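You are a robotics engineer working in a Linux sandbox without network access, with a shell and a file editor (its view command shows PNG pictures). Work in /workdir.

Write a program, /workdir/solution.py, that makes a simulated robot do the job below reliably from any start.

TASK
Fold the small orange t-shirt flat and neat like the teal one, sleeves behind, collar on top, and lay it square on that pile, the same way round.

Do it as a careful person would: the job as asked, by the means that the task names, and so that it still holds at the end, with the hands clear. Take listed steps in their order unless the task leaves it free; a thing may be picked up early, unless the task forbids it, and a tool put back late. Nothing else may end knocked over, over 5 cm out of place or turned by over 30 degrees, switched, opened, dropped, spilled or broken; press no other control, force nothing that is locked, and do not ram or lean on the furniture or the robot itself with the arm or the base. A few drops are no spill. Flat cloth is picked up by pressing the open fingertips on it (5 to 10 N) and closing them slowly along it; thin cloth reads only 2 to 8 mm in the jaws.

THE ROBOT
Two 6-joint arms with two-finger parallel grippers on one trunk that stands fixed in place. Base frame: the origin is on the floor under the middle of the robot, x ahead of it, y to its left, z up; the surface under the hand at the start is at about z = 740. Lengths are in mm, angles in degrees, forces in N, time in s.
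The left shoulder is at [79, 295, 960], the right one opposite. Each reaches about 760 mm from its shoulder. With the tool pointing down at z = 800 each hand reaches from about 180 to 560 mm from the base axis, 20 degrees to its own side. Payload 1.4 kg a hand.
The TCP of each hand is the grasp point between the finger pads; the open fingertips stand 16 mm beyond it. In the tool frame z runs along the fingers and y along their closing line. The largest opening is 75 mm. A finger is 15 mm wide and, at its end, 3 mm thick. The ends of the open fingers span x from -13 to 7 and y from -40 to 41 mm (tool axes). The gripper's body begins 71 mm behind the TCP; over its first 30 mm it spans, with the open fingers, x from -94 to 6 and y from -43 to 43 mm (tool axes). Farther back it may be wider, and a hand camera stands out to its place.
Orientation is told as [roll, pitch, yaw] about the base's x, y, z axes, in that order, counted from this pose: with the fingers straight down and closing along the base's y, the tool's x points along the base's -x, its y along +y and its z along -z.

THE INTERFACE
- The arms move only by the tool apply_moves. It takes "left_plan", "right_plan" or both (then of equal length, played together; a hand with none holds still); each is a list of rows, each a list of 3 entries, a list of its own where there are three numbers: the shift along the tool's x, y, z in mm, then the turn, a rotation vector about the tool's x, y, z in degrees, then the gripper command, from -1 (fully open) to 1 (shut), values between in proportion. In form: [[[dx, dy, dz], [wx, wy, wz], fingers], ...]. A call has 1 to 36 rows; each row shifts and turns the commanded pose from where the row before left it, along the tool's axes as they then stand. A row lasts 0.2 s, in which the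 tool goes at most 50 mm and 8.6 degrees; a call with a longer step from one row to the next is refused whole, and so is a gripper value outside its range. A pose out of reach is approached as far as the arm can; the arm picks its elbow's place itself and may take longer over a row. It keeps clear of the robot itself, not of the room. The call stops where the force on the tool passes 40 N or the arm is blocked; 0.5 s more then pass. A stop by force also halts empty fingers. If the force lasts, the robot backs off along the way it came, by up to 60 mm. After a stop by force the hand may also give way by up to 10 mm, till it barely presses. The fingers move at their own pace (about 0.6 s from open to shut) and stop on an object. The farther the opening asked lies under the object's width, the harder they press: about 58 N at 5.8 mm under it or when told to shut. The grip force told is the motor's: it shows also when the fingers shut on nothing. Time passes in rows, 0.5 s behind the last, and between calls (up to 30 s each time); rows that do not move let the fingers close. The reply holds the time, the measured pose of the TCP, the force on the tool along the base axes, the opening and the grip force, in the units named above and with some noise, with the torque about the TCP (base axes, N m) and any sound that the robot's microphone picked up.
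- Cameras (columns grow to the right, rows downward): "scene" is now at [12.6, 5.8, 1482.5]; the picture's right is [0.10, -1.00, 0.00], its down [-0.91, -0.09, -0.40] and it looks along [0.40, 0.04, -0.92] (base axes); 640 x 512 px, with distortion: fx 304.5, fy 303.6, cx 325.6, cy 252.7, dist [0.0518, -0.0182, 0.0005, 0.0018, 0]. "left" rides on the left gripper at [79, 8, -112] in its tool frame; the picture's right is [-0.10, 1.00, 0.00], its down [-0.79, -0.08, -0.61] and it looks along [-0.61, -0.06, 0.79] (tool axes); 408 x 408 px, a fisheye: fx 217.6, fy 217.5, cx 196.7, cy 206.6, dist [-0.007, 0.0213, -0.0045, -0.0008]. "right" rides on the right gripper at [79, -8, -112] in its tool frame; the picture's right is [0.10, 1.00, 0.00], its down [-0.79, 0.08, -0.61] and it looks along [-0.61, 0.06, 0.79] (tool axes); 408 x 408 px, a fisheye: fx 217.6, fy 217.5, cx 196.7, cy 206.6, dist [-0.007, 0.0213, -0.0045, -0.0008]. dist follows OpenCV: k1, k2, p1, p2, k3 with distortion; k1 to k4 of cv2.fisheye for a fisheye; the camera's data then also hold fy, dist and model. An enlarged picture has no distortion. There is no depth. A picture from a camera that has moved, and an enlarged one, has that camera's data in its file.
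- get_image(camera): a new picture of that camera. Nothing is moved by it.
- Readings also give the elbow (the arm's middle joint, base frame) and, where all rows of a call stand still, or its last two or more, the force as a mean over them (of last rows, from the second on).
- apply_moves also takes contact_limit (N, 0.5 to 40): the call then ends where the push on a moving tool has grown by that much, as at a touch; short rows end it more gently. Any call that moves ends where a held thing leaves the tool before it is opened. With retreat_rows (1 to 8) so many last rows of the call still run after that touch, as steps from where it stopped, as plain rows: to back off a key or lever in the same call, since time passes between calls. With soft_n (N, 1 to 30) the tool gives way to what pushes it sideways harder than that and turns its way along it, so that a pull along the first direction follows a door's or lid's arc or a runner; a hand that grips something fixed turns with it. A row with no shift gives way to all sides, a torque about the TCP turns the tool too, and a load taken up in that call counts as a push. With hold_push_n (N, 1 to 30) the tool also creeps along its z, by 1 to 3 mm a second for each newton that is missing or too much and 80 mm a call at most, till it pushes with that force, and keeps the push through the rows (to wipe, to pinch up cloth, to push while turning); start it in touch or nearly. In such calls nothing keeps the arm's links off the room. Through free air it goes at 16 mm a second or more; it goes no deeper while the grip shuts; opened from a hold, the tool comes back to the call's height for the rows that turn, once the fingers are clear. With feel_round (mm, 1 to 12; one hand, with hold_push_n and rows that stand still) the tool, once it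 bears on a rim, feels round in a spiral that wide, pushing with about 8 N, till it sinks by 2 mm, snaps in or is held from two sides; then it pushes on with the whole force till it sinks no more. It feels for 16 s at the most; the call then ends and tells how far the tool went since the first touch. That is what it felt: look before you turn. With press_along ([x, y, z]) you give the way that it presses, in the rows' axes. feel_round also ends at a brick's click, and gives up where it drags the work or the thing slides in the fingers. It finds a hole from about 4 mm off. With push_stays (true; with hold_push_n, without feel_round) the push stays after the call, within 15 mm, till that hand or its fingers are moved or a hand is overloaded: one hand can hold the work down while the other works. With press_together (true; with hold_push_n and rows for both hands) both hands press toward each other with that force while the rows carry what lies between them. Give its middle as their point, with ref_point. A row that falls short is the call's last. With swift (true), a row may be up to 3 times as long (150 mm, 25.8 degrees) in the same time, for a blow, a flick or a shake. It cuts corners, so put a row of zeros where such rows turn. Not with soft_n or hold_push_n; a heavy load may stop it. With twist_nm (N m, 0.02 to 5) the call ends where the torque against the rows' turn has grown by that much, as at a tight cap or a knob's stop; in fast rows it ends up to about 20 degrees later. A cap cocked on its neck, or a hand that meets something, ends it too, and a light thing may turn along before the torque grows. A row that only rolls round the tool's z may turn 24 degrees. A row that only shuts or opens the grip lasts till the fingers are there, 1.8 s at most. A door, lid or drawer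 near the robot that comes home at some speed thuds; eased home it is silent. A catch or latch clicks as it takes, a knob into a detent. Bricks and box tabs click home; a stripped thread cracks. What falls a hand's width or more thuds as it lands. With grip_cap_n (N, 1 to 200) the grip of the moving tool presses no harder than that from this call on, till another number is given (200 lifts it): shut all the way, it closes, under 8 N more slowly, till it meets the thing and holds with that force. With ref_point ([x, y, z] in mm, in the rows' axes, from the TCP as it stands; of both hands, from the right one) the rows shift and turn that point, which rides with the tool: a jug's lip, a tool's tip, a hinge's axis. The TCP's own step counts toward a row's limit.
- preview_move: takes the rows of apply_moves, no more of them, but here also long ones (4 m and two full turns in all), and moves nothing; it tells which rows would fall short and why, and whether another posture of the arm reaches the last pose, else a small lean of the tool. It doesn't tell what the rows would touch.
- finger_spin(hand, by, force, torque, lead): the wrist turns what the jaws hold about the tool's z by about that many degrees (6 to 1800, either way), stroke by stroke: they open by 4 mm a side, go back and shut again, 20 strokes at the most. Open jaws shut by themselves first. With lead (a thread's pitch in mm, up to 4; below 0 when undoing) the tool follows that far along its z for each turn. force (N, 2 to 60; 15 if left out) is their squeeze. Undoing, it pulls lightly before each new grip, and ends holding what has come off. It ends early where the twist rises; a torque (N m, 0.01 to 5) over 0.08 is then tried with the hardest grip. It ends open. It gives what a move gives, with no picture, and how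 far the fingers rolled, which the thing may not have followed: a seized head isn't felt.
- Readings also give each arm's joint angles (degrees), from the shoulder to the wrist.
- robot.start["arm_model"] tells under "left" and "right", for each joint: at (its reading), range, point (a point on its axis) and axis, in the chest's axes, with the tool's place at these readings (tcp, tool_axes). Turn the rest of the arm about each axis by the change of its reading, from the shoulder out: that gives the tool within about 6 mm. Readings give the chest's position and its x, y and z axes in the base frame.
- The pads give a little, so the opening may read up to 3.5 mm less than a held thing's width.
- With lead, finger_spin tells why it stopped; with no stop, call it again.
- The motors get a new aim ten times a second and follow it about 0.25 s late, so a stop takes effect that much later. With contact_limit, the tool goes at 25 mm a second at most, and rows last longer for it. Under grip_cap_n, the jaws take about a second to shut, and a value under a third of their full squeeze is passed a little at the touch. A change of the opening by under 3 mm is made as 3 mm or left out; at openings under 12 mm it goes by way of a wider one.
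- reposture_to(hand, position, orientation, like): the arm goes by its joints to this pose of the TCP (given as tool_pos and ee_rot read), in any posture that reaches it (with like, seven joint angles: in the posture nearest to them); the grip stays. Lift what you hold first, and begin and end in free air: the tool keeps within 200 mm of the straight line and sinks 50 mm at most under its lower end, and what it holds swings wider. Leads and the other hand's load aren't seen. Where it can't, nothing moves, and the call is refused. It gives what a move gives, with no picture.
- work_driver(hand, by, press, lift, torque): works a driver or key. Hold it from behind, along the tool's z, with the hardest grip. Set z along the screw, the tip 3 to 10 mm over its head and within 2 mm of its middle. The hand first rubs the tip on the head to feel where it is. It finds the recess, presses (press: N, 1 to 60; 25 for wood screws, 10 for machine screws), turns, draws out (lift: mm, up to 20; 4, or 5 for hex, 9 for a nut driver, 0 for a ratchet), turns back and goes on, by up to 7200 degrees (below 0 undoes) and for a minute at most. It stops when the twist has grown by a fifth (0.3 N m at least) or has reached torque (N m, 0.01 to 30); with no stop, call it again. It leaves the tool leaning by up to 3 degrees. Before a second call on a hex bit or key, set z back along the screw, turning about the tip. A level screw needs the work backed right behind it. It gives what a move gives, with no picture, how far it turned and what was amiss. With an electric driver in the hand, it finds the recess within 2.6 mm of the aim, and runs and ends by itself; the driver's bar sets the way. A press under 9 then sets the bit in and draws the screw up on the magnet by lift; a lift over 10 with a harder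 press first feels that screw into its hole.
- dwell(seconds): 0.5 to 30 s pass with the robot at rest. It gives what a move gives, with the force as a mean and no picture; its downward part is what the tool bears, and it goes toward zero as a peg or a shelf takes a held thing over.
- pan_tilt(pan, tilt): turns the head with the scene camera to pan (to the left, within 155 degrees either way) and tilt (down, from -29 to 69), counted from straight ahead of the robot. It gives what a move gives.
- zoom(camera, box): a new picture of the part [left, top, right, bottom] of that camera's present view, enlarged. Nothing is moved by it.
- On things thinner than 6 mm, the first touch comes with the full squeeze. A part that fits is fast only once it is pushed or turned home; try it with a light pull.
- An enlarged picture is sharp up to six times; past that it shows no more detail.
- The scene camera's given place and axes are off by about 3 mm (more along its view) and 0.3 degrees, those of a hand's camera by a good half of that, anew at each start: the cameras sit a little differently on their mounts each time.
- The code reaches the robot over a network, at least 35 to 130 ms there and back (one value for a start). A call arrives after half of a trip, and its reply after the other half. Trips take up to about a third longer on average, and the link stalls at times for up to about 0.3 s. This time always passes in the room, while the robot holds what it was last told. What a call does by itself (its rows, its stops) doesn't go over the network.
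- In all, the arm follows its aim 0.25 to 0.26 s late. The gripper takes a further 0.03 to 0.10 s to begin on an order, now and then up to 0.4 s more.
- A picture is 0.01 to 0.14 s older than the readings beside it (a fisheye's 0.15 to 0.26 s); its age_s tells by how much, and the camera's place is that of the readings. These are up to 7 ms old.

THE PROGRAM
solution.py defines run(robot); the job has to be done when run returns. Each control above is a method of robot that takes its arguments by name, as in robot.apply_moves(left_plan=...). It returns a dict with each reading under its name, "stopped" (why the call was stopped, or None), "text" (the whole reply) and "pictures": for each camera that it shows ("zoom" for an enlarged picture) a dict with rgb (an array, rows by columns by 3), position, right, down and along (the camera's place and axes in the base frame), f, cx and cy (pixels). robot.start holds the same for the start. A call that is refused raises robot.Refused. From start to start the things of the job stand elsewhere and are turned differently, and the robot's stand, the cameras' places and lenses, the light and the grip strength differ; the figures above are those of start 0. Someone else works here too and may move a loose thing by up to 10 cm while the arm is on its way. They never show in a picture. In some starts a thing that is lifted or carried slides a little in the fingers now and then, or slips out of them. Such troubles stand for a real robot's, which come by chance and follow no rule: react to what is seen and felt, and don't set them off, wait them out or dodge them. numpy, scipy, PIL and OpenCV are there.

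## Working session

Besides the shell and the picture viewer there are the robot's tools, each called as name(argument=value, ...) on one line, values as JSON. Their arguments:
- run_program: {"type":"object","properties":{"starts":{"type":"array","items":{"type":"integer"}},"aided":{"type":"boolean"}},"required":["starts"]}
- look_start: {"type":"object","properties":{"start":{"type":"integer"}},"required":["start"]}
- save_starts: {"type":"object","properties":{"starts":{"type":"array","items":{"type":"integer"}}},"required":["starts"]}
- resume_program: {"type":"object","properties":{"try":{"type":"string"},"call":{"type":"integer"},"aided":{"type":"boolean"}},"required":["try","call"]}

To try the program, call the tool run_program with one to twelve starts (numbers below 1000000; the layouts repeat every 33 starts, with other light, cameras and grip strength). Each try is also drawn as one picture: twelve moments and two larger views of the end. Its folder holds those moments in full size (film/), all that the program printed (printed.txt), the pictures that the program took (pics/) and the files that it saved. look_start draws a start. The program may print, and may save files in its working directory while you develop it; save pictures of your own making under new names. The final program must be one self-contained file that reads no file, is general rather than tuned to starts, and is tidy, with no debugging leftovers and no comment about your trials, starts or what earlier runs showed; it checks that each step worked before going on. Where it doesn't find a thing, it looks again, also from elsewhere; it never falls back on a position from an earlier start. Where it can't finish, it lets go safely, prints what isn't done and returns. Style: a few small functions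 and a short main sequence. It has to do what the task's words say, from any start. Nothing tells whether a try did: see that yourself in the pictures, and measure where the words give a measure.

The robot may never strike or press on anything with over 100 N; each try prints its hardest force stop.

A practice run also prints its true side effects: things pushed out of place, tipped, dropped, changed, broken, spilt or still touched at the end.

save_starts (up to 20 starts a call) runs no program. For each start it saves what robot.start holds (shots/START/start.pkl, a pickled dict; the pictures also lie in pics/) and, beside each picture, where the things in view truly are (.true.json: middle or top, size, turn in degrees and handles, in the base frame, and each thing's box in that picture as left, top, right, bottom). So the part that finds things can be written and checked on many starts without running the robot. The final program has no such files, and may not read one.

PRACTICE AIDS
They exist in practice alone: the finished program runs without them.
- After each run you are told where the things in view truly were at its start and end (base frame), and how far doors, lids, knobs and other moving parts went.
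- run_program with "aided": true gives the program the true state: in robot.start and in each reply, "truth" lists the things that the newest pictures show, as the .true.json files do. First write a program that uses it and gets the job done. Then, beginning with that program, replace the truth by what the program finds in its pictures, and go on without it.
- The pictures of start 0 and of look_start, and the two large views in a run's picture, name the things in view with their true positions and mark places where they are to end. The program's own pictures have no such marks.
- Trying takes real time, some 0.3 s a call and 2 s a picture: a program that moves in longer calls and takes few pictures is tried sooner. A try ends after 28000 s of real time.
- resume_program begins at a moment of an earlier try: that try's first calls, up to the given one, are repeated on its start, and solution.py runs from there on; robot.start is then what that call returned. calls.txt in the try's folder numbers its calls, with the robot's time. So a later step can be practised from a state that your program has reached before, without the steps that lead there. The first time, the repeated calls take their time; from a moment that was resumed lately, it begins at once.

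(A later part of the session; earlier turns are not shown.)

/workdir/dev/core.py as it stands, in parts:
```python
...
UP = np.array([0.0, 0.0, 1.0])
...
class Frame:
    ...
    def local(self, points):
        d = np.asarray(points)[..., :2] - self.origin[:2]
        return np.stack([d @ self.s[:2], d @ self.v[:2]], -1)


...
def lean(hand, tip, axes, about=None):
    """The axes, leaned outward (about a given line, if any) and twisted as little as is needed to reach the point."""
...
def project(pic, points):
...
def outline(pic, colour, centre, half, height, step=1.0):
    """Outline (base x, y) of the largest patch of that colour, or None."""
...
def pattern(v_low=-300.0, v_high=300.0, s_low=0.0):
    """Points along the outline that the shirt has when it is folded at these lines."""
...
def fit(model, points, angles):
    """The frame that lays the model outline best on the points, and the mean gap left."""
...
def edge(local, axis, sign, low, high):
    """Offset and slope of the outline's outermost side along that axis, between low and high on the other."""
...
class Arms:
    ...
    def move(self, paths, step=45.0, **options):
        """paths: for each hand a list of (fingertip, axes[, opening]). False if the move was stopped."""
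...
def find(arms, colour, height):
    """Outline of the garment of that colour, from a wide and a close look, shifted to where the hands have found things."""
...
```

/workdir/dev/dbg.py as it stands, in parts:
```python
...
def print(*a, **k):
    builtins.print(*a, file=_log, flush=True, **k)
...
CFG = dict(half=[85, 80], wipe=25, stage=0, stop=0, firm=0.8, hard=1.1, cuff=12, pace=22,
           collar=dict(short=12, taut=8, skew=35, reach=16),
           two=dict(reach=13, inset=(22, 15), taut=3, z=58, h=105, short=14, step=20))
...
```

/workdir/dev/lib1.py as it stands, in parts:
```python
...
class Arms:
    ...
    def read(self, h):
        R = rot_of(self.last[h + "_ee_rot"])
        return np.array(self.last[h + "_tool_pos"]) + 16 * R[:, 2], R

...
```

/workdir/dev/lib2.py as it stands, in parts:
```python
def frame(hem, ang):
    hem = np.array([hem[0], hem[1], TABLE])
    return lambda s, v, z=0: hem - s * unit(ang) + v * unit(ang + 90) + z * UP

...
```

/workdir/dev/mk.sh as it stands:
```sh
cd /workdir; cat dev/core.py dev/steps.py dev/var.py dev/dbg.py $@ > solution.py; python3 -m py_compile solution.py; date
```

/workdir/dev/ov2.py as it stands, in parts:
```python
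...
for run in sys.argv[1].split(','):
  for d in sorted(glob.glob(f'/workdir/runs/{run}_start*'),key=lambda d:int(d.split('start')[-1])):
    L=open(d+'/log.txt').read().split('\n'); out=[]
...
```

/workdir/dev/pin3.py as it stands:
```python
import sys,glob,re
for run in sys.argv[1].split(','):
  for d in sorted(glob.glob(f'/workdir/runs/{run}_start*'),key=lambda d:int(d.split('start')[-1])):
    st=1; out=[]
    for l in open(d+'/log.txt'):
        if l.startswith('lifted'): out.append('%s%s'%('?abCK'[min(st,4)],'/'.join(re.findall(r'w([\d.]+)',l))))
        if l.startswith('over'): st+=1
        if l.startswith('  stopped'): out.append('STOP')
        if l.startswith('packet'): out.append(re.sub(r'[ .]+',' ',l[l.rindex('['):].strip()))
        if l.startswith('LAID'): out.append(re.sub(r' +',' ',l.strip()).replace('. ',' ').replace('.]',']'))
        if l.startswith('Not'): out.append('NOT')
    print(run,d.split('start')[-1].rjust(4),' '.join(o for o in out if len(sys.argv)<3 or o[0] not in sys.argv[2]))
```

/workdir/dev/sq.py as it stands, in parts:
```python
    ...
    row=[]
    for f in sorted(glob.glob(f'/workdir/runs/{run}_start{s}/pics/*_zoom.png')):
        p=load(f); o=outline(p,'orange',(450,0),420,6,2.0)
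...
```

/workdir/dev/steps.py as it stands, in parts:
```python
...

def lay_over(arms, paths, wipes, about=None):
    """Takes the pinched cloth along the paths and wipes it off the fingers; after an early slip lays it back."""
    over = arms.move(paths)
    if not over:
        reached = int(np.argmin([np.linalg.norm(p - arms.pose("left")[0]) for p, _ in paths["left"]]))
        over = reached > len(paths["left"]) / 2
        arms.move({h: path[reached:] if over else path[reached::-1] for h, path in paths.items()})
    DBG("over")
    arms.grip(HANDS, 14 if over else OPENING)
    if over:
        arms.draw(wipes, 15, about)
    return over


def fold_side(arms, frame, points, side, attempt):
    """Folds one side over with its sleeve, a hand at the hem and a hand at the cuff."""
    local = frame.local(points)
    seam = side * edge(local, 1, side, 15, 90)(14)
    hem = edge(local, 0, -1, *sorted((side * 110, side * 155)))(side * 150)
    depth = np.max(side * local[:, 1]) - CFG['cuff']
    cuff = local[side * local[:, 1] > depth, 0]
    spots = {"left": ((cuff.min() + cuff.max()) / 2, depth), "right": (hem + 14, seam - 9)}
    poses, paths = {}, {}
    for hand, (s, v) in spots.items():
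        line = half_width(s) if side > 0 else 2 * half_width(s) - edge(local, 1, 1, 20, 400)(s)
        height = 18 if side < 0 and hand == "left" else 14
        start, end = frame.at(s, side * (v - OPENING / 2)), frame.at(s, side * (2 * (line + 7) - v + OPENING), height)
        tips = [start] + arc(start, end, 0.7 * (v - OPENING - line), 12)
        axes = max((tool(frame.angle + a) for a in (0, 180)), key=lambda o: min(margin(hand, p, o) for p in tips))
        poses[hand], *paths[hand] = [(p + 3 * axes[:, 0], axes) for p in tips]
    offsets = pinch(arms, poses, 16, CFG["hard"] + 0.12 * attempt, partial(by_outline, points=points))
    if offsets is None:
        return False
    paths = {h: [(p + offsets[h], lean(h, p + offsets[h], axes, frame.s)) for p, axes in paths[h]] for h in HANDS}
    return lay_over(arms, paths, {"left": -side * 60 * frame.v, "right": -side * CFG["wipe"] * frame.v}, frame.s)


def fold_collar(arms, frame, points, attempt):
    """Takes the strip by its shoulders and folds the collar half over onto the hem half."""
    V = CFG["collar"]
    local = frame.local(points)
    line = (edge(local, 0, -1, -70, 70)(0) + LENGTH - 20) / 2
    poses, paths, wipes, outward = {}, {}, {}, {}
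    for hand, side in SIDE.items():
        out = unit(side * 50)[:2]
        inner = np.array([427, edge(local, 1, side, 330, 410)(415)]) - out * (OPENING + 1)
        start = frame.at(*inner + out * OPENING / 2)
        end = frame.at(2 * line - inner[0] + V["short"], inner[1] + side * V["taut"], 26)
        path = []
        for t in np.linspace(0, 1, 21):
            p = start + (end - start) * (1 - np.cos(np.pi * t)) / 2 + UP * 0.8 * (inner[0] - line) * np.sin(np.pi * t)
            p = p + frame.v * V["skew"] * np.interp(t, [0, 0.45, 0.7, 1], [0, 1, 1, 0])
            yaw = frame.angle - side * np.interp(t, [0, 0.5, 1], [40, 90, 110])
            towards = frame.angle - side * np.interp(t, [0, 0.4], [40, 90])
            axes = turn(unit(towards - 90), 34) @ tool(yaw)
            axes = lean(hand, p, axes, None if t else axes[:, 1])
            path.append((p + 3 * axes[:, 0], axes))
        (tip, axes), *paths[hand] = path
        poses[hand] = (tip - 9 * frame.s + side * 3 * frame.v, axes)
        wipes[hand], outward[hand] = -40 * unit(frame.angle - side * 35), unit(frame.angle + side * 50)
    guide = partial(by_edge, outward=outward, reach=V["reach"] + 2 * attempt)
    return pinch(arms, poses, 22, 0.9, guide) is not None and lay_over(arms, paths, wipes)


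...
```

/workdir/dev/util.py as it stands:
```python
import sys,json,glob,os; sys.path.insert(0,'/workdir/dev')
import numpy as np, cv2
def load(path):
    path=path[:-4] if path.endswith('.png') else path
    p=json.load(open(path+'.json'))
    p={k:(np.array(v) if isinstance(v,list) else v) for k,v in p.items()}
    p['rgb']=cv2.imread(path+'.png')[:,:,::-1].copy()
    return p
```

```bash
cd /workdir/dev && cat res.py; cat ../runs/062_start186/log.txt | cut -c1-220; ls ../runs/062_start186/ ../runs/062_start186/pics | head -120
```

```text
# usage: res.py run [pattern]: short logs
import sys,glob,re
pat=sys.argv[2] if len(sys.argv)>2 else r"^(\{|frame|packet|LAID|Not|  |strays|teal|orange)"
for d in sorted(glob.glob(f'/workdir/runs/{sys.argv[1]}_start*'),key=lambda d:int(d.split('start')[-1])):
    print('==',d.split('start')[-1])
    for l in open(d+'/log.txt'):
        l=l.rstrip()
        if l.startswith('lifted') and 'lifted' not in pat: print('   w',re.findall(r'w([\d.]+)',l), l.split(' t=')[0][7:])
        elif re.search(pat,l): print(re.sub(r' +',' ',l.replace(' 740.',''))[:150])
{}
frame [626. 132.] -168.3 gap 1.2 v+ [165. 166.] v- [-166. -165.] ext [  -0. -258.] [449. 259.]
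slide t=16/36 | l [280 171 741] e[ 3  0 10] F[-1  2  9] w0.0 | r [497  -4 743] e[ 3  2 18] F[-3 -2  6] w0.0
slid t=24/113 | l [611 182 745] e[ 8  6 20] F[3 0 7] w0.0 | r [389   4 743] e[23 10 18] F[4 1 6] w0.0
frame [ 504. -151.] 93.8 gap 3.0 v+ [165. 165.] v- [-164. -164.] ext [   2. -258.] [447. 257.]
pressed {'left': [-4.0, -13.0, -0.6], 'right': [-1.0, -3.0, 0.0]} t=41/156 | l [254 166 739] e[ 3 -1 12] F[-2  0 13] w32.8 | r [ 364 -146  741] e[ 2  2 17] F[-2  0 11] w33.0
pressed {'left': [-0.0, -0.0, 0.0]} t=46/185 | l [249 154 739] e[ 2  0 12] F[-1  0 13] w33.0 | r [ 364 -146  741] e[ 2  2 17] F[-2  0 10] w33.0
shut t=51/233 | l [250 155 739] e[ 3  1 13] F[-1 -2 13] w2.0 | r [ 370 -147  741] e[ 8  2 16] F[-1  0  9] w3.8
lifted [0. 0.] t=52/239 | l [248 155 750] e[ 1  2 -3] F[ 1  0 -2] w2.0 | r [ 361 -151  749] e[-1 -2 -6] F[ 1  0 -2] w3.8
over t=55/262 | l [511 172 760] e[0 1 6] F[-1  0  0] w2.0 | r [ 441 -141  759] e[0 0 5] F[-2 -1  0] w3.8
frame [ 481. -163.] 92.8 gap 2.4 v+ [83. 81.] v- [-165. -163.] ext [  -3. -256.] [449.  83.]
slide t=72/309 | l [439 175 741] e[ 5  0 14] F[1 0 6] w0.0 | r [451 -91 745] e[ 4  3 16] F[ 0 -1  3] w0.0
  !! off right [275. -96. 729.] [29. 16. 15.] ["left joints allow a turn about the tool's z of: [130.0, -120.0]", "right joints allow a turn about the tool's z of: [110.0, -130.0]"]
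slid t=76/338 | l [305 180 741] e[ 30 -10  14] F[ 4 -1 12] w0.0 | r [304 -80 744] e[29 16 15] F[ 3  0 10] w0.0
frame [ 328. -155.] 90.0 gap 2.2 v+ [83. 81.] v- [-166. -163.] ext [  -2. -256.] [448.  83.]
pressed {'left': [12.0, 3.0, 3.1], 'right': [15.0, 4.0, 0.0]} t=92/377 | l [557 175 744] e[ 8  0 24] F[-2  2  6] w33.0 | r [ 469 -140  742] e[ 2  4 21] F[-3  0  7] w33.0
pressed {'left': [2.0, 3.0, 0.8], 'right': [-1.0, -2.0, 0.0]} t=97/406 | l [568 176 744] e[ 6 -2 25] F[-2  1  6] w33.0 | r [ 484 -136  742] e[ 2  4 22] F[-3 -1  7] w33.0
shut t=102/453 | l [572 174 745] e[11 -4 25] F[-1 -1  6] w3.0 | r [ 487 -136  741] e[ 4  4 21] F[-3  0  7] w3.8
lifted [-3.2 -7.4] t=103/461 | l [558 176 752] e[-4 -2 -7] F[-1  0  0] w3.0 | r [ 476 -141  745] e[ -7  -1 -10] F[0 1 0] w3.8
over t=106/491 | l [320 174 760] e[ 7 -3  2] F[0 0 1] w3.0 | r [ 406 -135  754] e[2 1 0] F[1 0 0] w3.8
frame [ 342. -155.] 87.2 gap 3.2 v+ [85. 80.] v- [-84. -82.] ext [  1. -84.] [445.  85.]
slide t=124/551 | l [366 225 743] e[ 6  0 11] F[0 0 8] w0.0 | r [ 347 -102  742] e[ 3  3 13] F[-1  1  6] w0.0
slid t=132/613 | l [613  -4 750] e[21  0 22] F[ 4 -2  2] w0.0 | r [279  13 744] e[14  3 14] F[ 3 -3  9] w0.0
frame [232.   5.] 0.5 gap 3.9 v+ [84. 79.] v- [-83. -82.] ext [  2. -83.] [442.  84.]
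pressed {'left': [0.0, 0.0, 0.0], 'right': [2.0, -2.0, 0.0]} t=149/665 | l [641  62 758] e[12 -1 24] F[-2  2  4] w33.0 | r [645 -58 745] e[10  3 24] F[-4 -2  4] w33.0
shut t=155/704 | l [643  59 757] e[14 -4 24] F[-2  1  3] w3.2 | r [646 -54 745] e[11  7 24] F[-2 -1  3] w2.5
lifted [ 5.3 -5.7] t=156/710 | l [629  63 761] e[  0   0 -10] F[ 2 -1  0] w3.2 | r [632 -59 748] e[ -2   2 -11] F[0 0 0] w2.5
over t=160/754 | l [276  55 769] e[ 3 -2  5] F[0 0 2] w3.2 | r [277 -53 769] e[3 4 5] F[0 1 0] w2.5
teal [ 440. -336.  740.] 31.2 [219. 189.] ('goal', array([ 410., -270.]), 16)
push 1.0 73 18 10 -15 open 75 z [ 0.  0. -1.] [ 0.  0. -1.] [ 0.  0. -1.]
beside t=181/824 | r [ 483 -428  741] e[ 3 -6 -1] F[ 4 -3 -1] w74.8
pushed t=183/826 | r [ 413 -375  741] e[ 2 -4 -1] F[ 2 -2  0] w74.8
teal [ 412. -279.  740.] 9.7 [219. 186.] None
packet [339.  10. 740.] 3.7 [233. 177.]
pressed {'left': [-1.0, -0.0, 0.0], 'right': [3.0, 0.0, 0.0]} t=199/873 | l [439  74 754] e[ 8 -5 18] F[-1  1  8] w33.2 | r [440 -55 744] e[ 6  3 18] F[-3 -2  5] w32.0
shut t=205/932 | l [440  71 755] e[10 -8 19] F[-2  1  7] w3.8 | r [442 -52 744] e[ 8  6 18] F[-2  0  5] w5.0
lifted [ 5.3 -5.7] t=205/942 | l [431  78 765] e[ 0 -1 -5] F[ 2 -1  0] w3.8 | r [432 -58 752] e[-2  0 -6] F[ 1  2 -1] w4.8
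across t=212/1013 | l [ 281 -233  849] e[ 3 -3  6] F[-2  3 -1] w3.5 | r [ 301 -364  846] e[-2  6  1] F[-2  1  0] w4.8
down t=216/1062 | l [ 495 -203  807] e[  0 -10  11] F[0 1 2] w3.5 | r [ 516 -333  803] e[-2  1  6] F[-2  1 -1] w4.8
LAID [-4.  4.] -1.8 [223. 192.] [-117.  -91.] [109. 102.]
orange [ 408. -275.  740.] 8.1 [222. 192.] ('goal', array([ 434., -334.]), 25)
push -1.0 64 -7 -32 17 open 75 z [ 0.  0. -1.] [ 0.  0. -1.] [ 0.  0. -1.]
beside t=235/1107 | r [ 361 -184  742] e[-2  2 -2] F[1 1 0] w74.8
pushed t=236/1129 | r [ 350 -261  744] e[-1  5  0] F[1 2 0] w74.8
orange [ 421. -335.  740.] 24.3 [222. 196.] None
../runs/062_start186/:
calls.txt
film
film.png
log.txt
pics
printed.txt
solution.py

../runs/062_start186/pics:
000_left.json
000_left.png
000_right.json
000_right.png
000_scene.json
000_scene.png
005_scene.json
005_scene.png
006_zoom.json
006_zoom.png
007_scene.json
007_scene.png
008_zoom.json
008_zoom.png
011_scene.json
011_scene.png
029_scene.json
029_scene.png
030_zoom.json
030_zoom.png
033_scene.json
033_scene.png
039_left.json
039_left.png
040_right.json
040_right.png
047_left.json
047_left.png
059_scene.json
059_scene.png
060_zoom.json
060_zoom.png
062_scene.json
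062_scene.png
075_scene.json
075_scene.png
076_zoom.json
076_zoom.png
078_scene.json
078_scene.png
085_left.json
085_left.png
086_right.json
086_right.png
092_left.json
092_left.png
093_right.json
093_right.png
106_scene.json
106_scene.png
107_zoom.json
107_zoom.png
109_scene.json
109_scene.png
125_scene.json
125_scene.png
126_zoom.json
126_zoom.png
128_scene.json
128_scene.png
134_left.json
134_left.png
135_right.json
135_right.png
147_scene.json
147_scene.png
148_zoom.json
148_zoom.png
149_scene.json
149_scene.png
150_zoom.json
150_zoom.png
152_scene.json
152_scene.png
160_scene.json
160_scene.png
161_zoom.json
161_zoom.png
162_scene.json
162_scene.png
163_zoom.json
163_zoom.png
165_scene.json
165_scene.png
171_left.json
171_left.png
172_right.json
172_right.png
179_zoom.json
179_zoom.png
186_scene.json
186_scene.png
187_zoom.json
187_zoom.png
188_scene.json
188_scene.png
189_zoom.json
189_zoom.png
191_scene.json
191_scene.png
199_scene.json
199_scene.png
200_zoom.json
200_zoom.png
```

```bash
cd /workdir/dev && python3 laid.py a 062 174,176,177,182,186,188 300 && python3 st.py b 062 172,174,176,177,182,183,184,186,188,189,192,196 0.8 && cat ../runs/062_start186/printed.txt | cut -c1-600 | tail -30
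```

```text
(no output)
```

View /workdir/dev/a.png

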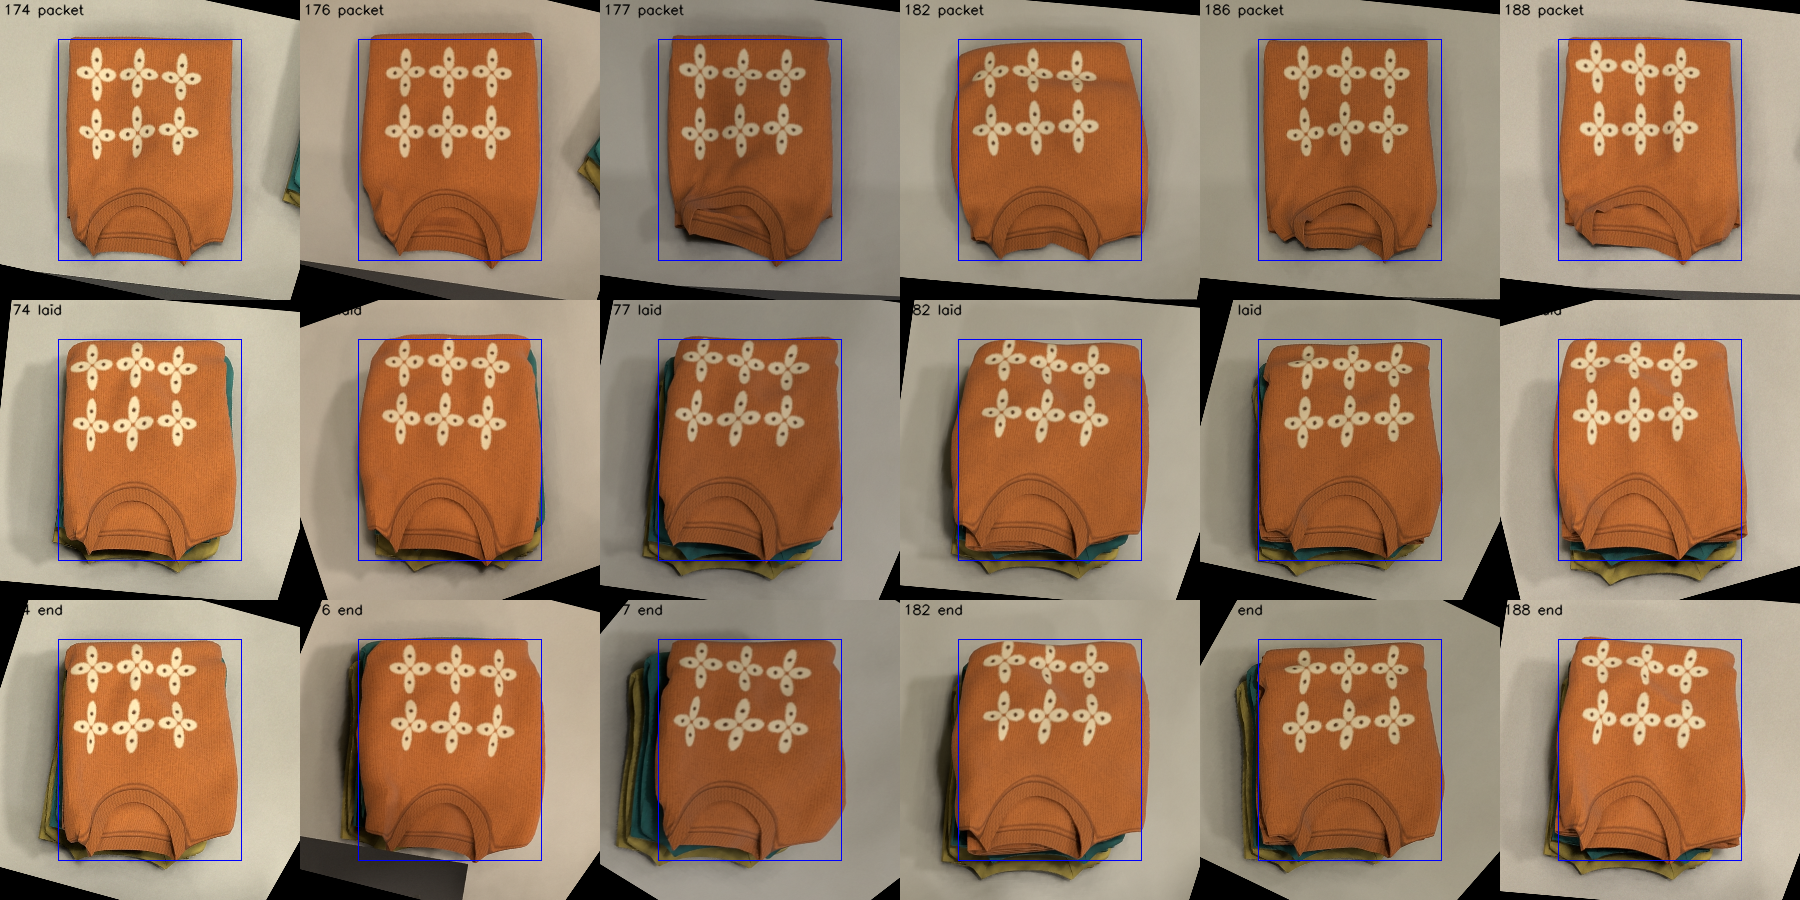

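View /workdir/dev/b.png

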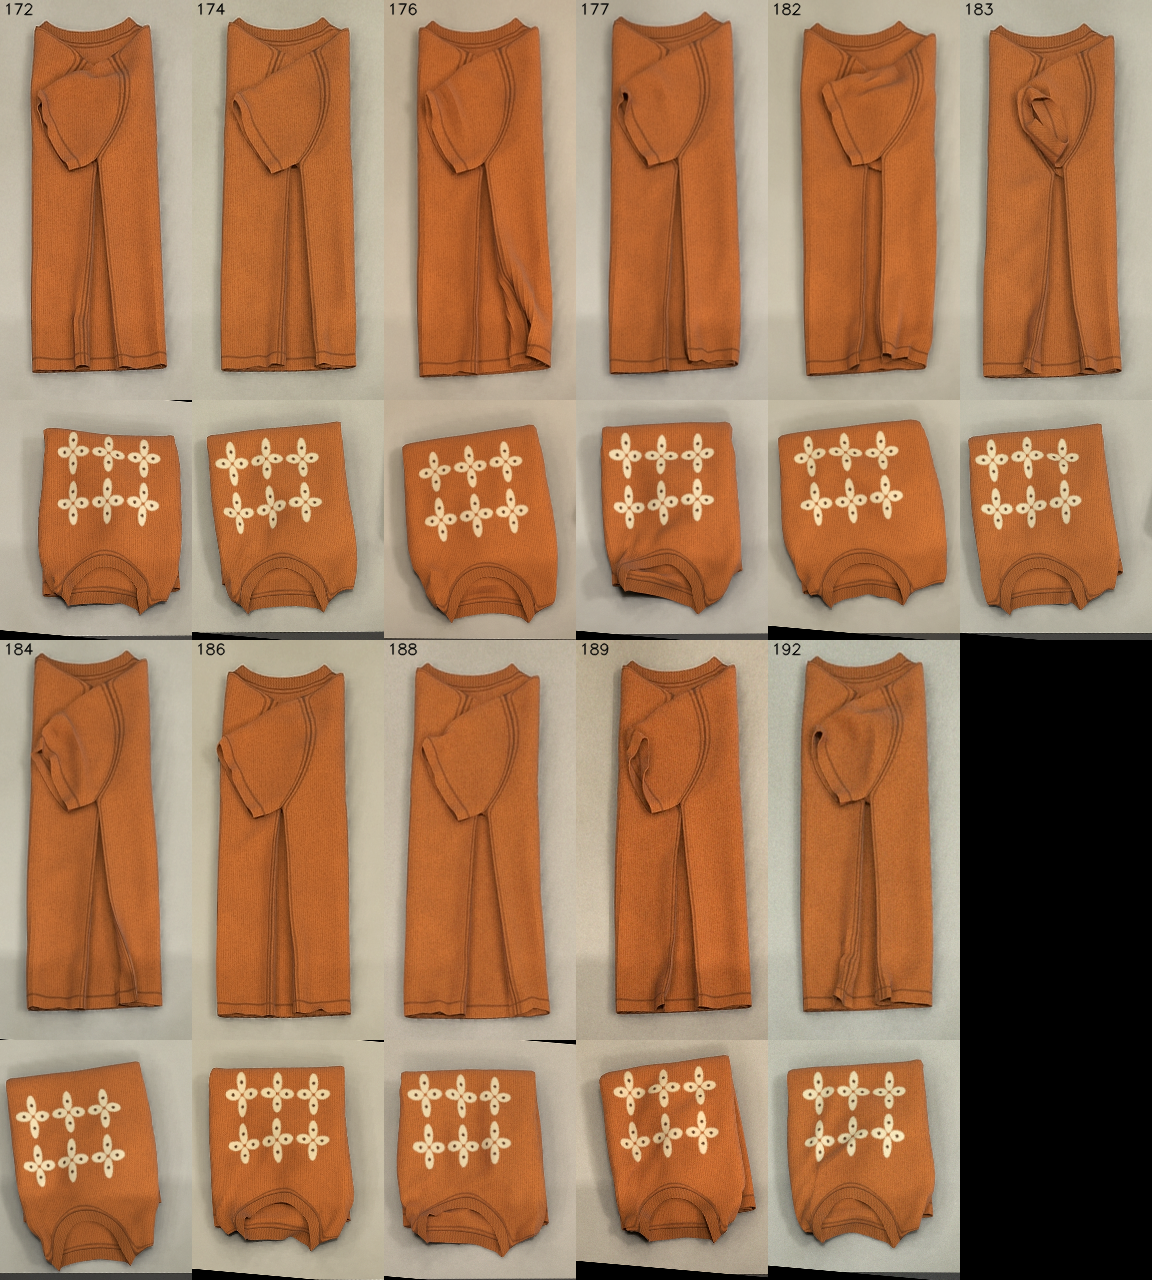

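```bash
cd /workdir/dev && ls ../runs | cut -c1-3 | sort | uniq -c | tail -16 | tr '\n' ' '; echo; for r in 052 053 054 055 056 057 058 059 060 061 062; do f=$(ls -d ../runs/${r}_start* | head -1); echo "$r: $(grep -o 'CFG = dict(.*' $f/solution.py | cut -c1-120) $(grep -o '^VAR = .*' $f/solution.py | cut -c1-150)"; python3 pin3.py $r | awk '{printf "%s:%s,%s ", $2, $3, $4} END {print ""}'; done
```

```text
     12 047       1 048       1 049       1 050      12 051       1 052       1 053       1 054       1 055       1 056       1 057       1 058       1 059       1 060      12 061      12 062 
052: CFG = dict(half=[88, 80], stage=0, peek=[], stop=0, firm=0.85, hard=1.1, roll=dict(left=-3, right=0), VAR = {"run52": dict(push=dict(tilt=-15, ds=[0, 20, 60, 120, 180, 250], step=15, opt=dict(contact_limit=18))),
156:, 
053: CFG = dict(half=[88, 80], stage=0, peek=[], stop=0, firm=0.85, hard=1.1, roll=dict(left=-3, right=0), VAR = {"run52": dict(push=dict(tilt=-15, ds=[0, 20, 60, 120, 180, 250], step=15, opt=dict(contact_limit=18))),
156:, 
054: CFG = dict(half=[88, 80], stage=0, peek=[], stop=0, firm=0.85, hard=1.1, roll=dict(left=-3, right=0), VAR = {"run52": dict(push=dict(tilt=-15, ds=[0, 20, 60, 120, 180, 250], step=15, opt=dict(contact_limit=18))),
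156:, 
055: CFG = dict(half=[88, 80], stage=0, peek=[], stop=0, firm=0.85, hard=1.1, roll=dict(left=-3, right=0), VAR = {"run55": dict(push=dict(tilt=-15, ds=[0, 20, 60, 120, 180, 250], step=15, opt=dict(contact_limit=18))),
156:, 
056: CFG = dict(half=[88, 80], stage=0, peek=[], stop=0, firm=0.85, hard=1.1, roll=dict(left=-3, right=0), VAR = {"run55": dict(push=dict(tilt=-15, ds=[0, 20, 60, 120, 180, 250], step=15, opt=dict(contact_limit=18))),
156:STOP, 
057: CFG = dict(half=[88, 80], stage=0, peek=[], stop=0, firm=0.85, hard=1.1, roll=dict(left=-3, right=0), VAR = {"run55": dict(push=dict(tilt=-15, ds=[0, 20, 60, 120, 180, 250], step=15, opt=dict(contact_limit=18))),
156:STOP,STOP 
058: CFG = dict(half=[88, 80], stage=0, peek=[], stop=0, firm=0.85, hard=1.1, roll=dict(left=-3, right=0), VAR = {"run58": dict(push=dict(tilt=0, ds=[0, 60, 250], step=15, opt=dict(contact_limit=18))),
156:, 
059: CFG = dict(half=[88, 80], stage=0, peek=[], stop=0, firm=0.85, hard=1.1, roll=dict(left=-3, right=0), VAR = {"run58": dict(push=dict(tilt=0, ds=[0, 60, 250], step=15, opt=dict(contact_limit=18))),
156:, 
060: CFG = dict(half=[88, 80], stage=0, peek=[], stop=0, firm=0.85, hard=1.1, roll=dict(left=-3, right=0), VAR = {"run58": dict(push=dict(tilt=0, ds=[0, 60, 250], step=15, opt=dict(contact_limit=18))),
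156:, 
061: CFG = dict(half=[88, 80], stage=0, stop=0, firm=0.85, hard=1.1, cuff=12, pace=22, VAR = {}
165:a2.7/3.5,b0.0/32.9 166:a2.1/2.4,b2.8/3.5 167:a1.9/2.2,b3.4/3.7 168:a2.4/2.4,b2.7/3.4 169:a0.0/33.0,a0.5/32.8 170:a2.3/3.6,b0.0/33.0 171:a2.5/2.5,b3.0/3.5 178:a2.7/3.7,b2.7/3.7 179:a2.8/3.6,b3.1/3.5 180:a3.4/3.4,b2.3/3.4 190:a1.8/2.2,b0.0/33.0 197:a2.3/3.4,b2.7/3.4 
062: CFG = dict(half=[85, 80], wipe=25, stage=0, stop=0, firm=0.8, hard=1.1, cuff=12, pace=22, VAR = {s: dict(wipe=45) for s in (172, 176, 182, 184, 188, 192)}
172:a2.0/3.4,b3.4/3.7 174:a2.5/3.6,b2.9/3.6 176:a3.4/3.2,b1.9/1.7 177:a2.5/3.7,b2.1/2.8 182:a2.0/3.5,b0.0/32.9 183:a2.7/3.3,b0.0/33.1 184:a2.7/3.7,b2.7/3.1 186:a2.0/3.8,b3.0/3.8 188:a2.3/3.9,b3.1/0.0 189:a2.8/3.6,b2.8/3.6 192:a1.9/2.4,b2.1/3.4 196:a2.0/3.4,b2.8/3.4 
```

```bash
cd /workdir/dev && cat util.py && cat > t15.py <<'EOF'
# hem before, crease and collar end after the collar fold
from util import *
from core import *
for run in sys.argv[1].split(','):
  for d in sorted(glob.glob(f'/workdir/runs/{run}_start*'),key=lambda d:int(d.split('start')[-1])):
    strip=pk=None
    for f in sorted(glob.glob(d+'/pics/*_zoom.png')):
        p=load(f); o=outline(p,'orange',(450,0),330,8,3.0)
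        if o is None: continue
        e=np.ptp(o,axis=0); c=(o.max(0)+o.min(0))/2
        if e[0]>400 and e[1]<260: strip=p
        q=project(p,np.c_[o,np.full(len(o),754)])
        if q.min()<3 or (q.max(0)>np.array(p['rgb'].shape[1::-1])-4).any(): continue
        if strip and 170<e[0]<300 and 140<e[1]<260 and abs(c[1])<70: pk=p; break
    if pk is None: continue
    o=outline(strip,'orange',(450,0),280,7); F,g=fit(pattern(-82,82),o,[0]); hem=edge(F.local(o),0,-1,-70,70)(0); top=F.local(o)[:,0].max()
    l=F.local(outline(pk,'orange',(350,0),200,14)); cr=edge(l,0,1,-60,60); v=(l[:,1].max()+l[:,1].min())/2
    neck=edge(l,0,-1,v-15,v+15)(v)
    L=open(d+'/log.txt').read().split('\n'); i=[k for k,x in enumerate(L) if x.startswith('over')][2]
    n=0
    for x in L[i-3::-1]:
        if not x.startswith('pressed'): break
        n+=1
    print(run,d.split('start')[-1],'len %.0f crease %.0f (%.1f deg) tips %.0f neck %.0f  T %.0f  slide %.0f presses %d'%(top-hem,cr(v)-hem,np.degrees(cr[1]),l[:,0].min()-hem,neck-hem,cr(v)-l[:,0].min(),(cr(v)-hem)-(430-(cr(v)-neck)),n))
EOF
python3 t15.py 061,062
```

```text
import sys,json,glob,os; sys.path.insert(0,'/workdir/dev')
import numpy as np, cv2
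def load(path):
    path=path[:-4] if path.endswith('.png') else path
    p=json.load(open(path+'.json'))
    p={k:(np.array(v) if isinstance(v,list) else v) for k,v in p.items()}
    p['rgb']=cv2.imread(path+'.png')[:,:,::-1].copy()
    return p
061 165 len 433 crease 212 (-4.5 deg) tips -7 neck 2  T 219  slide -7 presses 3
061 166 len 446 crease 215 (-7.5 deg) tips -16 neck -9  T 231  slide 9 presses 2
061 167 len 444 crease 207 (-0.3 deg) tips -29 neck -14  T 236  slide -2 presses 2
061 168 len 440 crease 200 (-2.3 deg) tips -21 neck -15  T 221  slide -16 presses 2
061 169 len 429 crease 201 (-4.0 deg) tips -30 neck -17  T 231  slide -12 presses 3
061 170 len 440 crease 212 (-1.0 deg) tips -5 neck 12  T 216  slide -19 presses 2
061 171 len 438 crease 208 (-6.1 deg) tips -21 neck -2  T 230  slide -12 presses 2
061 178 len 440 crease 201 (0.8 deg) tips -31 neck -17  T 231  slide -12 presses 2
061 179 len 440 crease 203 (-6.0 deg) tips -23 neck -12  T 226  slide -11 presses 3
061 180 len 445 crease 207 (-2.0 deg) tips -28 neck -19  T 235  slide 3 presses 3
061 190 len 443 crease 204 (-11.5 deg) tips -45 neck -31  T 248  slide 8 presses 3
061 197 len 444 crease 208 (-1.1 deg) tips -29 neck -16  T 237  slide 2 presses 3
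062 172 len 439 crease 200 (6.8 deg) tips -25 neck -12  T 225  slide -19 presses 1
062 174 len 440 crease 208 (-5.5 deg) tips -22 neck -15  T 230  slide 1 presses 1
062 176 len 442 crease 206 (-7.3 deg) tips -32 neck -20  T 238  slide 1 presses 2
062 177 len 447 crease 213 (-1.8 deg) tips -24 neck -8  T 237  slide 4 presses 1
062 182 len 437 crease 213 (-5.9 deg) tips -14 neck -0  T 227  slide -4 presses 2
062 183 len 439 crease 212 (-5.6 deg) tips -17 neck -5  T 229  slide 0 presses 1
062 184 len 445 crease 203 (-7.0 deg) tips -45 neck -35  T 248  slide 11 presses 1
062 186 len 439 crease 215 (-1.0 deg) tips -11 neck 2  T 226  slide -2 presses 1
062 188 len 442 crease 213 (-0.8 deg) tips -19 neck -4  T 232  slide 1 presses 1
062 189 len 441 crease 216 (-6.4 deg) tips -10 neck -4  T 226  slide 6 presses 2
062 192 len 444 crease 210 (-3.1 deg) tips -18 neck -2  T 228  slide -8 presses 1
```

```bash
cd /workdir/dev && cat > sl.py <<'EOF'
# usage: sl.py out run starts : the collar half after the first and after the second fold
from util import *
from core import *
out,run=sys.argv[1],sys.argv[2]; k=1.15; cols=[]
M=[pattern(v_high=84),pattern(-84,84)]
for s in sys.argv[3].split(','):
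    got={}
    for f in sorted(glob.glob(f'/workdir/runs/{run}_start{s}/pics/*_zoom.png')):
        p=load(f); o=outline(p,'orange',(450,0),420,6,2.0)
        if o is None or not 55000<cv2.contourArea(o.astype(np.float32))<135000: continue
        (F,g),i=min(((fit(m,o,(0,90)),i) for i,m in enumerate(M)),key=lambda r:r[0][1])
        if g>12 or i in got: continue
        a,b=np.meshgrid(np.arange(460,200,-1/k),np.arange(110,-130,-1/k),indexing='ij')
        uv=project(p,F.origin+a[...,None]*F.s+b[...,None]*F.v+6*UP).astype(np.float32)
        im=cv2.remap(p['rgb'],uv[...,0],uv[...,1],cv2.INTER_CUBIC)[...,::-1].astype(float)
        im=(im*(190/np.percentile(im,95))).clip(0,255).astype(np.uint8)
        cv2.putText(im,f'{s}',(3,14),0,0.5,(0,0,0),1,cv2.LINE_AA); got[i]=im
        if len(got)==2: break
    cols.append(np.vstack([got.get(i,got[0]*0) for i in (0,1)[:int(sys.argv[4]) if len(sys.argv)>4 else 2]]))
while len(cols)%6: cols.append(cols[0]*0)
cv2.imwrite(out+'.png',np.vstack([np.hstack(cols[i:i+6]) for i in range(0,len(cols),6)]))
EOF
python3 sl.py a 062 196,172,182,192,186,188,174,176,177,183,184,189 1; python3 res.py 062 '^over' | grep -v "^   w" | awk '/==/{s=$2;n=0;next}{n++; if(n==1)print s,$0}' | cut -c1-140
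```

```text
172 over t=52/253 | l [520 152 758] e[0 0 4] F[ 2 -1 0] w2.0 | r [ 449 -165 758] e[0 1 4] F[-2 -1 1] w3.4
174 over t=51/250 | l [522 197 756] e[-1 -1 2] F[-2 0 0] w2.5 | r [ 436 -123 758] e[-2 0 4] F[-1 -1 0] w3.6
176 over t=51/258 | l [529 155 759] e[-1 -1 5] F[-4 1 1] w3.4 | r [ 467 -166 759] e[0 0 5] F[-2 0 1] w3.2
177 over t=57/302 | l [526 162 759] e[-3 0 5] F[-2 -1 0] w2.5 | r [ 450 -157 758] e[-1 0 4] F[-1 0 1] w3.7
182 over t=56/265 | l [530 162 758] e[-5 1 4] F[-4 1 1] w2.0 | r [ 444 -162 758] e[-2 1 4] F[-1 0 0] w3.5
183 over t=54/263 | l [526 210 759] e[-2 -2 5] F[-3 1 0] w2.7 | r [ 435 -110 758] e[-1 0 4] F[0 1 0] w3.3
184 over t=50/248 | l [535 167 759] e[-1 -1 5] F[-3 0 1] w2.7 | r [ 454 -150 758] e[0 0 4] F[-2 -1 1] w3.7
186 over t=55/262 | l [511 172 760] e[0 1 6] F[-1 0 0] w2.0 | r [ 441 -141 759] e[0 0 5] F[-2 -1 0] w3.8
188 over t=52/245 | l [525 158 758] e[-2 0 4] F[-4 1 0] w2.1 | r [ 440 -161 758] e[-1 0 4] F[ 0 -1 1] w3.9
189 over t=55/298 | l [524 153 759] e[-4 0 5] F[-1 0 0] w2.8 | r [ 461 -164 758] e[0 0 4] F[-1 0 1] w3.6
192 over t=57/290 | l [525 162 760] e[0 0 6] F[-4 1 0] w1.9 | r [ 455 -158 756] e[-2 0 2] F[-2 -1 1] w2.4
196 over t=58/294 | l [497 192 759] e[-3 0 5] F[-2 0 1] w2.0 | r [ 437 -154 758] e[-2 0 4] F[-1 0 0] w3.4
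```

View /workdir/dev/a.png

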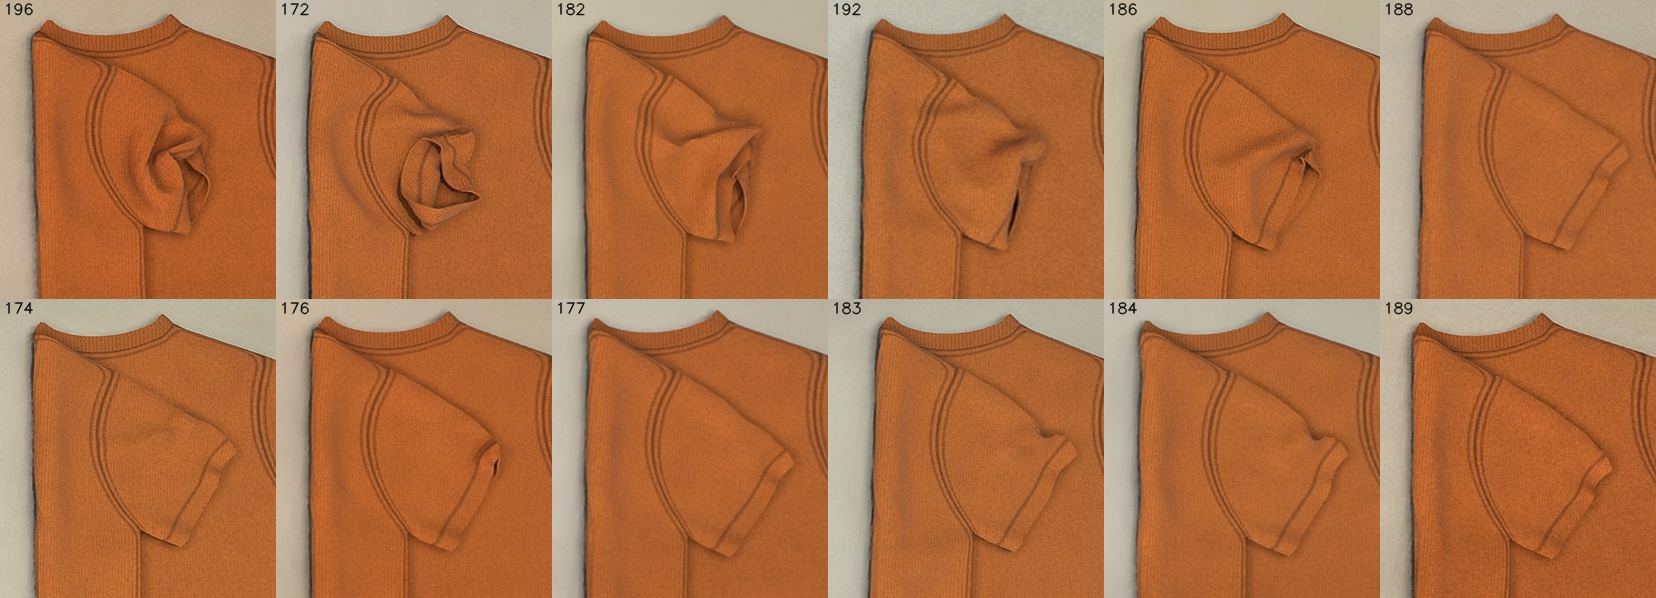

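```bash
cd /workdir/dev && cat > t16.py <<'EOF'
import sys,glob,re
for run in sys.argv[1].split(','):
  for d in sorted(glob.glob(f'/workdir/runs/{run}_start*'),key=lambda d:int(d.split('start')[-1])):
    st=1; P=[]
    for l in open(d+'/log.txt'):
        if l.startswith('pressed'): P.append(l)
        if l.startswith('lifted'):
            if st==int(sys.argv[2]):
                g=[re.sub(r'\.0\b','',(re.findall(r"'left': (\[.*?\])",p) or ['-'])[0]).replace(' ','') for p in P]
                print(run,d.split('start')[-1],'/'.join(re.findall(r'w([\d.]+)',l)),' '.join(g),re.sub(' +',' ',P[-1].split('|')[1]))
            P=[]
        if l.startswith('over'): st+=1
EOF
python3 t16.py 061,062 2; echo; python3 t16.py 062 1
```

```text
061 165 0.0/32.9 [-2,0,np.float64(4.8)] [1,4,np.float64(0.3)] [-1,1,np.float64(0.3)]  l [544 165 743] e[ 4 -1 19] F[-2 0 6] w32.9 
061 165 2.2/3.5 [3,-6,np.float64(-2)] [1,-2,np.float64(0)]  l [545 156 741] e[ 5 1 23] F[-2 1 7] w32.9 
061 166 2.8/3.5 [-5,-5,np.float64(1.1)] [-1,1,np.float64(0.7)]  l [548 145 743] e[ 4 0 20] F[-2 1 6] w33.2 
061 167 3.4/3.7 [3,-1,np.float64(1.6)] [1,2,np.float64(-0.5)] -  l [554 155 744] e[ 3 0 19] F[0 0 6] w32.9 
061 168 2.7/3.4 [6,0,np.float64(1.3)] [-4,3,np.float64(0.7)] [1,1,np.float64(-0.3)]  l [555 157 743] e[ 4 -3 20] F[-2 0 5] w33.0 
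061 169 3.1/3.6 [5,-2,np.float64(6.2)] [3,-2,np.float64(0.3)] [-2,1,np.float64(-0.7)]  l [568 149 749] e[ 4 -1 21] F[-3 1 6] w33.0 
061 170 0.0/33.0 [2,1,np.float64(3.4)] [-2,3,np.float64(-0.1)] [2,1,np.float64(-0.9)]  l [536 173 743] e[ 1 -2 19] F[0 0 7] w33.0 
061 170 2.6/0.0 [-3,1,np.float64(0)]  l [545 171 742] e[ 4 -1 23] F[-3 1 5] w33.0 
061 170 2.0/2.0 [2,-1,np.float64(-0.8)]  l [555 159 741] e[ 7 -2 26] F[-2 0 6] w32.7 
061 171 3.0/3.5 [-1,4,np.float64(1.9)] [1,2,np.float64(0.6)] -  l [541 230 742] e[ 4 -3 20] F[-3 0 6] w33.0 
061 178 2.7/3.7 [2,0,np.float64(1.7)] [1,3,np.float64(0.2)]  l [548 167 741] e[ 4 -1 20] F[ 1 -2 7] w32.6 
061 179 3.1/3.5 [0,-6,np.float64(1.7)] [-2,1,np.float64(0.6)] -  l [557 147 742] e[ 4 0 20] F[-1 1 4] w33.4 
061 180 2.3/3.4 [1,4,np.float64(2.2)] [5,1,np.float64(0)] [-1,3,np.float64(-0)]  l [559 161 744] e[ 4 -1 21] F[0 1 6] w33.1 
061 190 0.0/33.0 [-5,-9,np.float64(1.9)] [-3,-6,np.float64(-0.1)] [1,-0,np.float64(-0.4)]  l [544 141 739] e[ 6 -1 20] F[-1 1 5] w33.1 
061 190 2.6/2.9 [-4,-3,np.float64(-0.6)] [-0,-2,np.float64(0)]  l [553 142 738] e[ 5 -2 23] F[-2 1 6] w33.1 
061 197 2.7/3.4 [-0,-4,np.float64(6.2)] [-1,3,np.float64(0.7)]  l [554 150 745] e[ 6 0 21] F[-1 1 6] w33.1 
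062 172 3.4/3.7 [3,-3,1.4] [-1,1,-0] -  l [555 153 744] e[ 5 0 24] F[-2 2 6] w33.0 
062 174 2.9/3.6 [4,2,1.9] [3,4,0.1] [-2,2,0.3]  l [544 205 742] e[ 5 -1 23] F[-3 0 6] w32.9 
062 176 1.9/1.7 [-4,-3,1.4] [-0,2,-0]  l [548 152 741] e[ 5 -1 24] F[-2 2 7] w33.1 
062 177 2.1/2.8 [2,-3,2.6] [7,-1,-0.1] [-2,1,-0]  l [566 144 743] e[ 3 0 25] F[-1 1 6] w33.1 
062 182 0.0/32.9 [-1,-1,5.5] [-4,0,1.8] [5,-1,0.5]  l [556 162 752] e[14 -4 33] F[-2 -1 9] w32.9 
062 182 3.6/3.5 [-0,-7,-4] [1,-2,0.4]  l [545 154 739] e[ 5 0 27] F[-4 1 9] w33.0 
062 183 0.0/33.1 [4,1,4.3] [-0,6,0.6] [1,2,0.2]  l [542 215 742] e[ 6 -2 23] F[-4 1 6] w32.9 
062 183 1.9/3.6 [-6,-0,-0.4] [-1,2,0.4]  l [542 200 740] e[ 7 0 26] F[-3 2 6] w33.1 
062 184 2.7/3.1 [-10,-7,1.9] [-0,3,0.6] -  l [541 141 739] e[ 4 -2 24] F[-3 1 6] w33.0 
062 186 3.0/3.8 [12,3,3.1] [2,3,0.8]  l [568 176 744] e[ 6 -2 25] F[-2 1 6] w33.0 
062 188 3.1/0.0 [1,-2,1] -  l [551 152 741] e[ 5 -1 24] F[-2 1 6] w33.0 
062 188 2.9/2.1 [-6,-1,0.1] [5,-2,0.2] [-0,-1,-0.2]  l [566 142 741] e[ 5 -1 28] F[-3 2 7] w33.3 
062 189 2.8/3.6 [1,-1,1.2] -  l [557 153 742] e[ 7 -2 24] F[-2 1 6] w33.0 
062 192 2.1/3.4 [1,4,2.5] [5,2,0.8] [-3,2,0.1]  l [567 161 744] e[ 6 -3 25] F[-2 1 7] w33.1 
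062 196 2.8/3.4 [4,-1,-5] [5,-1,-0.6] [3,1,0.2]  l [558 144 741] e[ 6 -3 25] F[-5 2 6] w33.0 

062 172 2.0/3.4 [-2,-5,1.8] [-3,0,-0.3]  l [262 136 742] e[ 2 0 13] F[-1 0 11] w33.0 
062 174 2.5/3.6 [-4,-2,0.6] [-3,0,0.2]  l [265 190 741] e[ 2 -1 12] F[-1 0 13] w33.1 
062 176 3.4/3.2 [2,-3,0.8] -  l [268 139 742] e[ 2 -2 13] F[-2 0 12] w33.0 
062 177 2.5/3.7 [-7,-3,0.9] [-4,-1,0.2] [-2,1,0.2]  l [264 155 741] e[ 3 0 12] F[-3 -1 13] w32.9 
062 182 2.0/3.5 [-5,9,3] [-5,1,0.3] [-1,-1,0.3]  l [274 156 741] e[ 4 -1 13] F[-3 1 13] w33.0 
062 183 2.7/3.3 [-1,2,2.5] [-2,-1,0.4]  l [271 211 742] e[ 4 -1 12] F[-3 -1 16] w32.9 
062 184 2.7/3.7 [2,-5,-0.1] [-2,-0,-0.5]  l [274 158 744] e[ 3 0 13] F[-3 0 13] w33.0 
062 186 2.0/3.8 [-4,-13,-0.6] [-0,-0,0]  l [249 154 739] e[ 2 0 12] F[-1 0 13] w33.0 
062 188 2.3/3.9 [2,-4,0.5] [-3,0,-0.3]  l [267 155 743] e[ 2 -1 13] F[-2 1 13] w33.0 
062 189 2.8/3.6 [-6,-0,0.3] [-2,3,0.2] -  l [269 133 741] e[ 3 -1 13] F[-1 0 10] w33.0 
062 192 1.9/2.4 [-8,-7,0.7] [-2,-2,-0] -  l [263 141 741] e[ 3 -1 12] F[-1 0 10] w32.9 
062 196 2.0/3.4 [-3,15,6.7] [-6,-4,0.3] [-3,-0,0.1]  l [243 168 742] e[ 4 0 12] F[-1 1 11] w32.9 
```

```bash
cd /workdir/dev && python3 - <<'EOF'
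s=open('steps.py').read()
s=s.replace('''def lay_over(arms, paths, wipes, about=None):
    """Takes the pinched cloth along the paths and wipes it off the fingers; after an early slip lays it back."""
    over = arms.move(paths)
    if not over:
''','''def lay_over(arms, paths, wipes, about=None, trim=None):
    """Takes the pinched cloth along the paths and wipes it off the fingers; after an early slip lays it back.

    trim gives the shift that the last stretch of the paths needs."""
    over = arms.move({h: path[:-4] if trim else path for h, path in paths.items()})
    if over and trim:
        more = trim()
        over = arms.move({h: [(p + more, lean(h, p + more, axes)) for p, axes in path[-4:]] for h, path in paths.items()})
    if not over:
''')
s=s.replace('''    spots = {"left": ((cuff.min() + cuff.max()) / 2, depth)''','''    spots = {"left": ((cuff.min() + cuff.max()) / 2 + CFG["ds"], depth)''')
s=s.replace('''def fold_collar(arms, frame, points, attempt):''','''def collar_trim(arms, frame):
    """How the collar, held over the hem half, has to shift for both halves to be even."""
    local = frame.local(find(arms, "orange", 8))
    hem, crease = (edge(local, 0, sign, -45, 45)(0) for sign in (-1, 1))
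    middle = np.mean([edge(local, 1, side, hem + 10, hem + 40)(hem + 25) for side in (1, -1)])
    print("trim hem %.0f crease %.0f B %.0f middle %.0f" % (hem, crease, crease - hem, middle), "slopes", [round(np.degrees(edge(local, 0, sign, -45, 45)[1]), 1) for sign in (-1, 1)])
    return np.clip(2 * (CFG["collar"]["B"] - crease + hem), -25, 25) * frame.s + np.clip(middle, -15, 15) * frame.v


def fold_collar(arms, frame, points, attempt):''')
s=s.replace('''is not None and lay_over(arms, paths, wipes)''','''is not None and lay_over(arms, paths, wipes, trim=partial(collar_trim, arms, frame))''')
open('steps.py','w').write(s)
d=open('dbg.py').read()
d=d.replace("half=[85, 80], wipe=25,","half=[86, 82], ds=0, wipe=25,").replace("stop=0","stop=1").replace("collar=dict(short=12,","collar=dict(B=212, short=22,")
open('dbg.py','w').write(d)
open('var.py','w').write('''
VAR = {s: [dict(cuff=6, ds=0), dict(cuff=10, ds=7), dict(cuff=1, ds=0)][i % 3] for i, s in enumerate(range(200, 212))}
''')
EOF
bash mk.sh
```

```text
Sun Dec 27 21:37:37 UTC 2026
```

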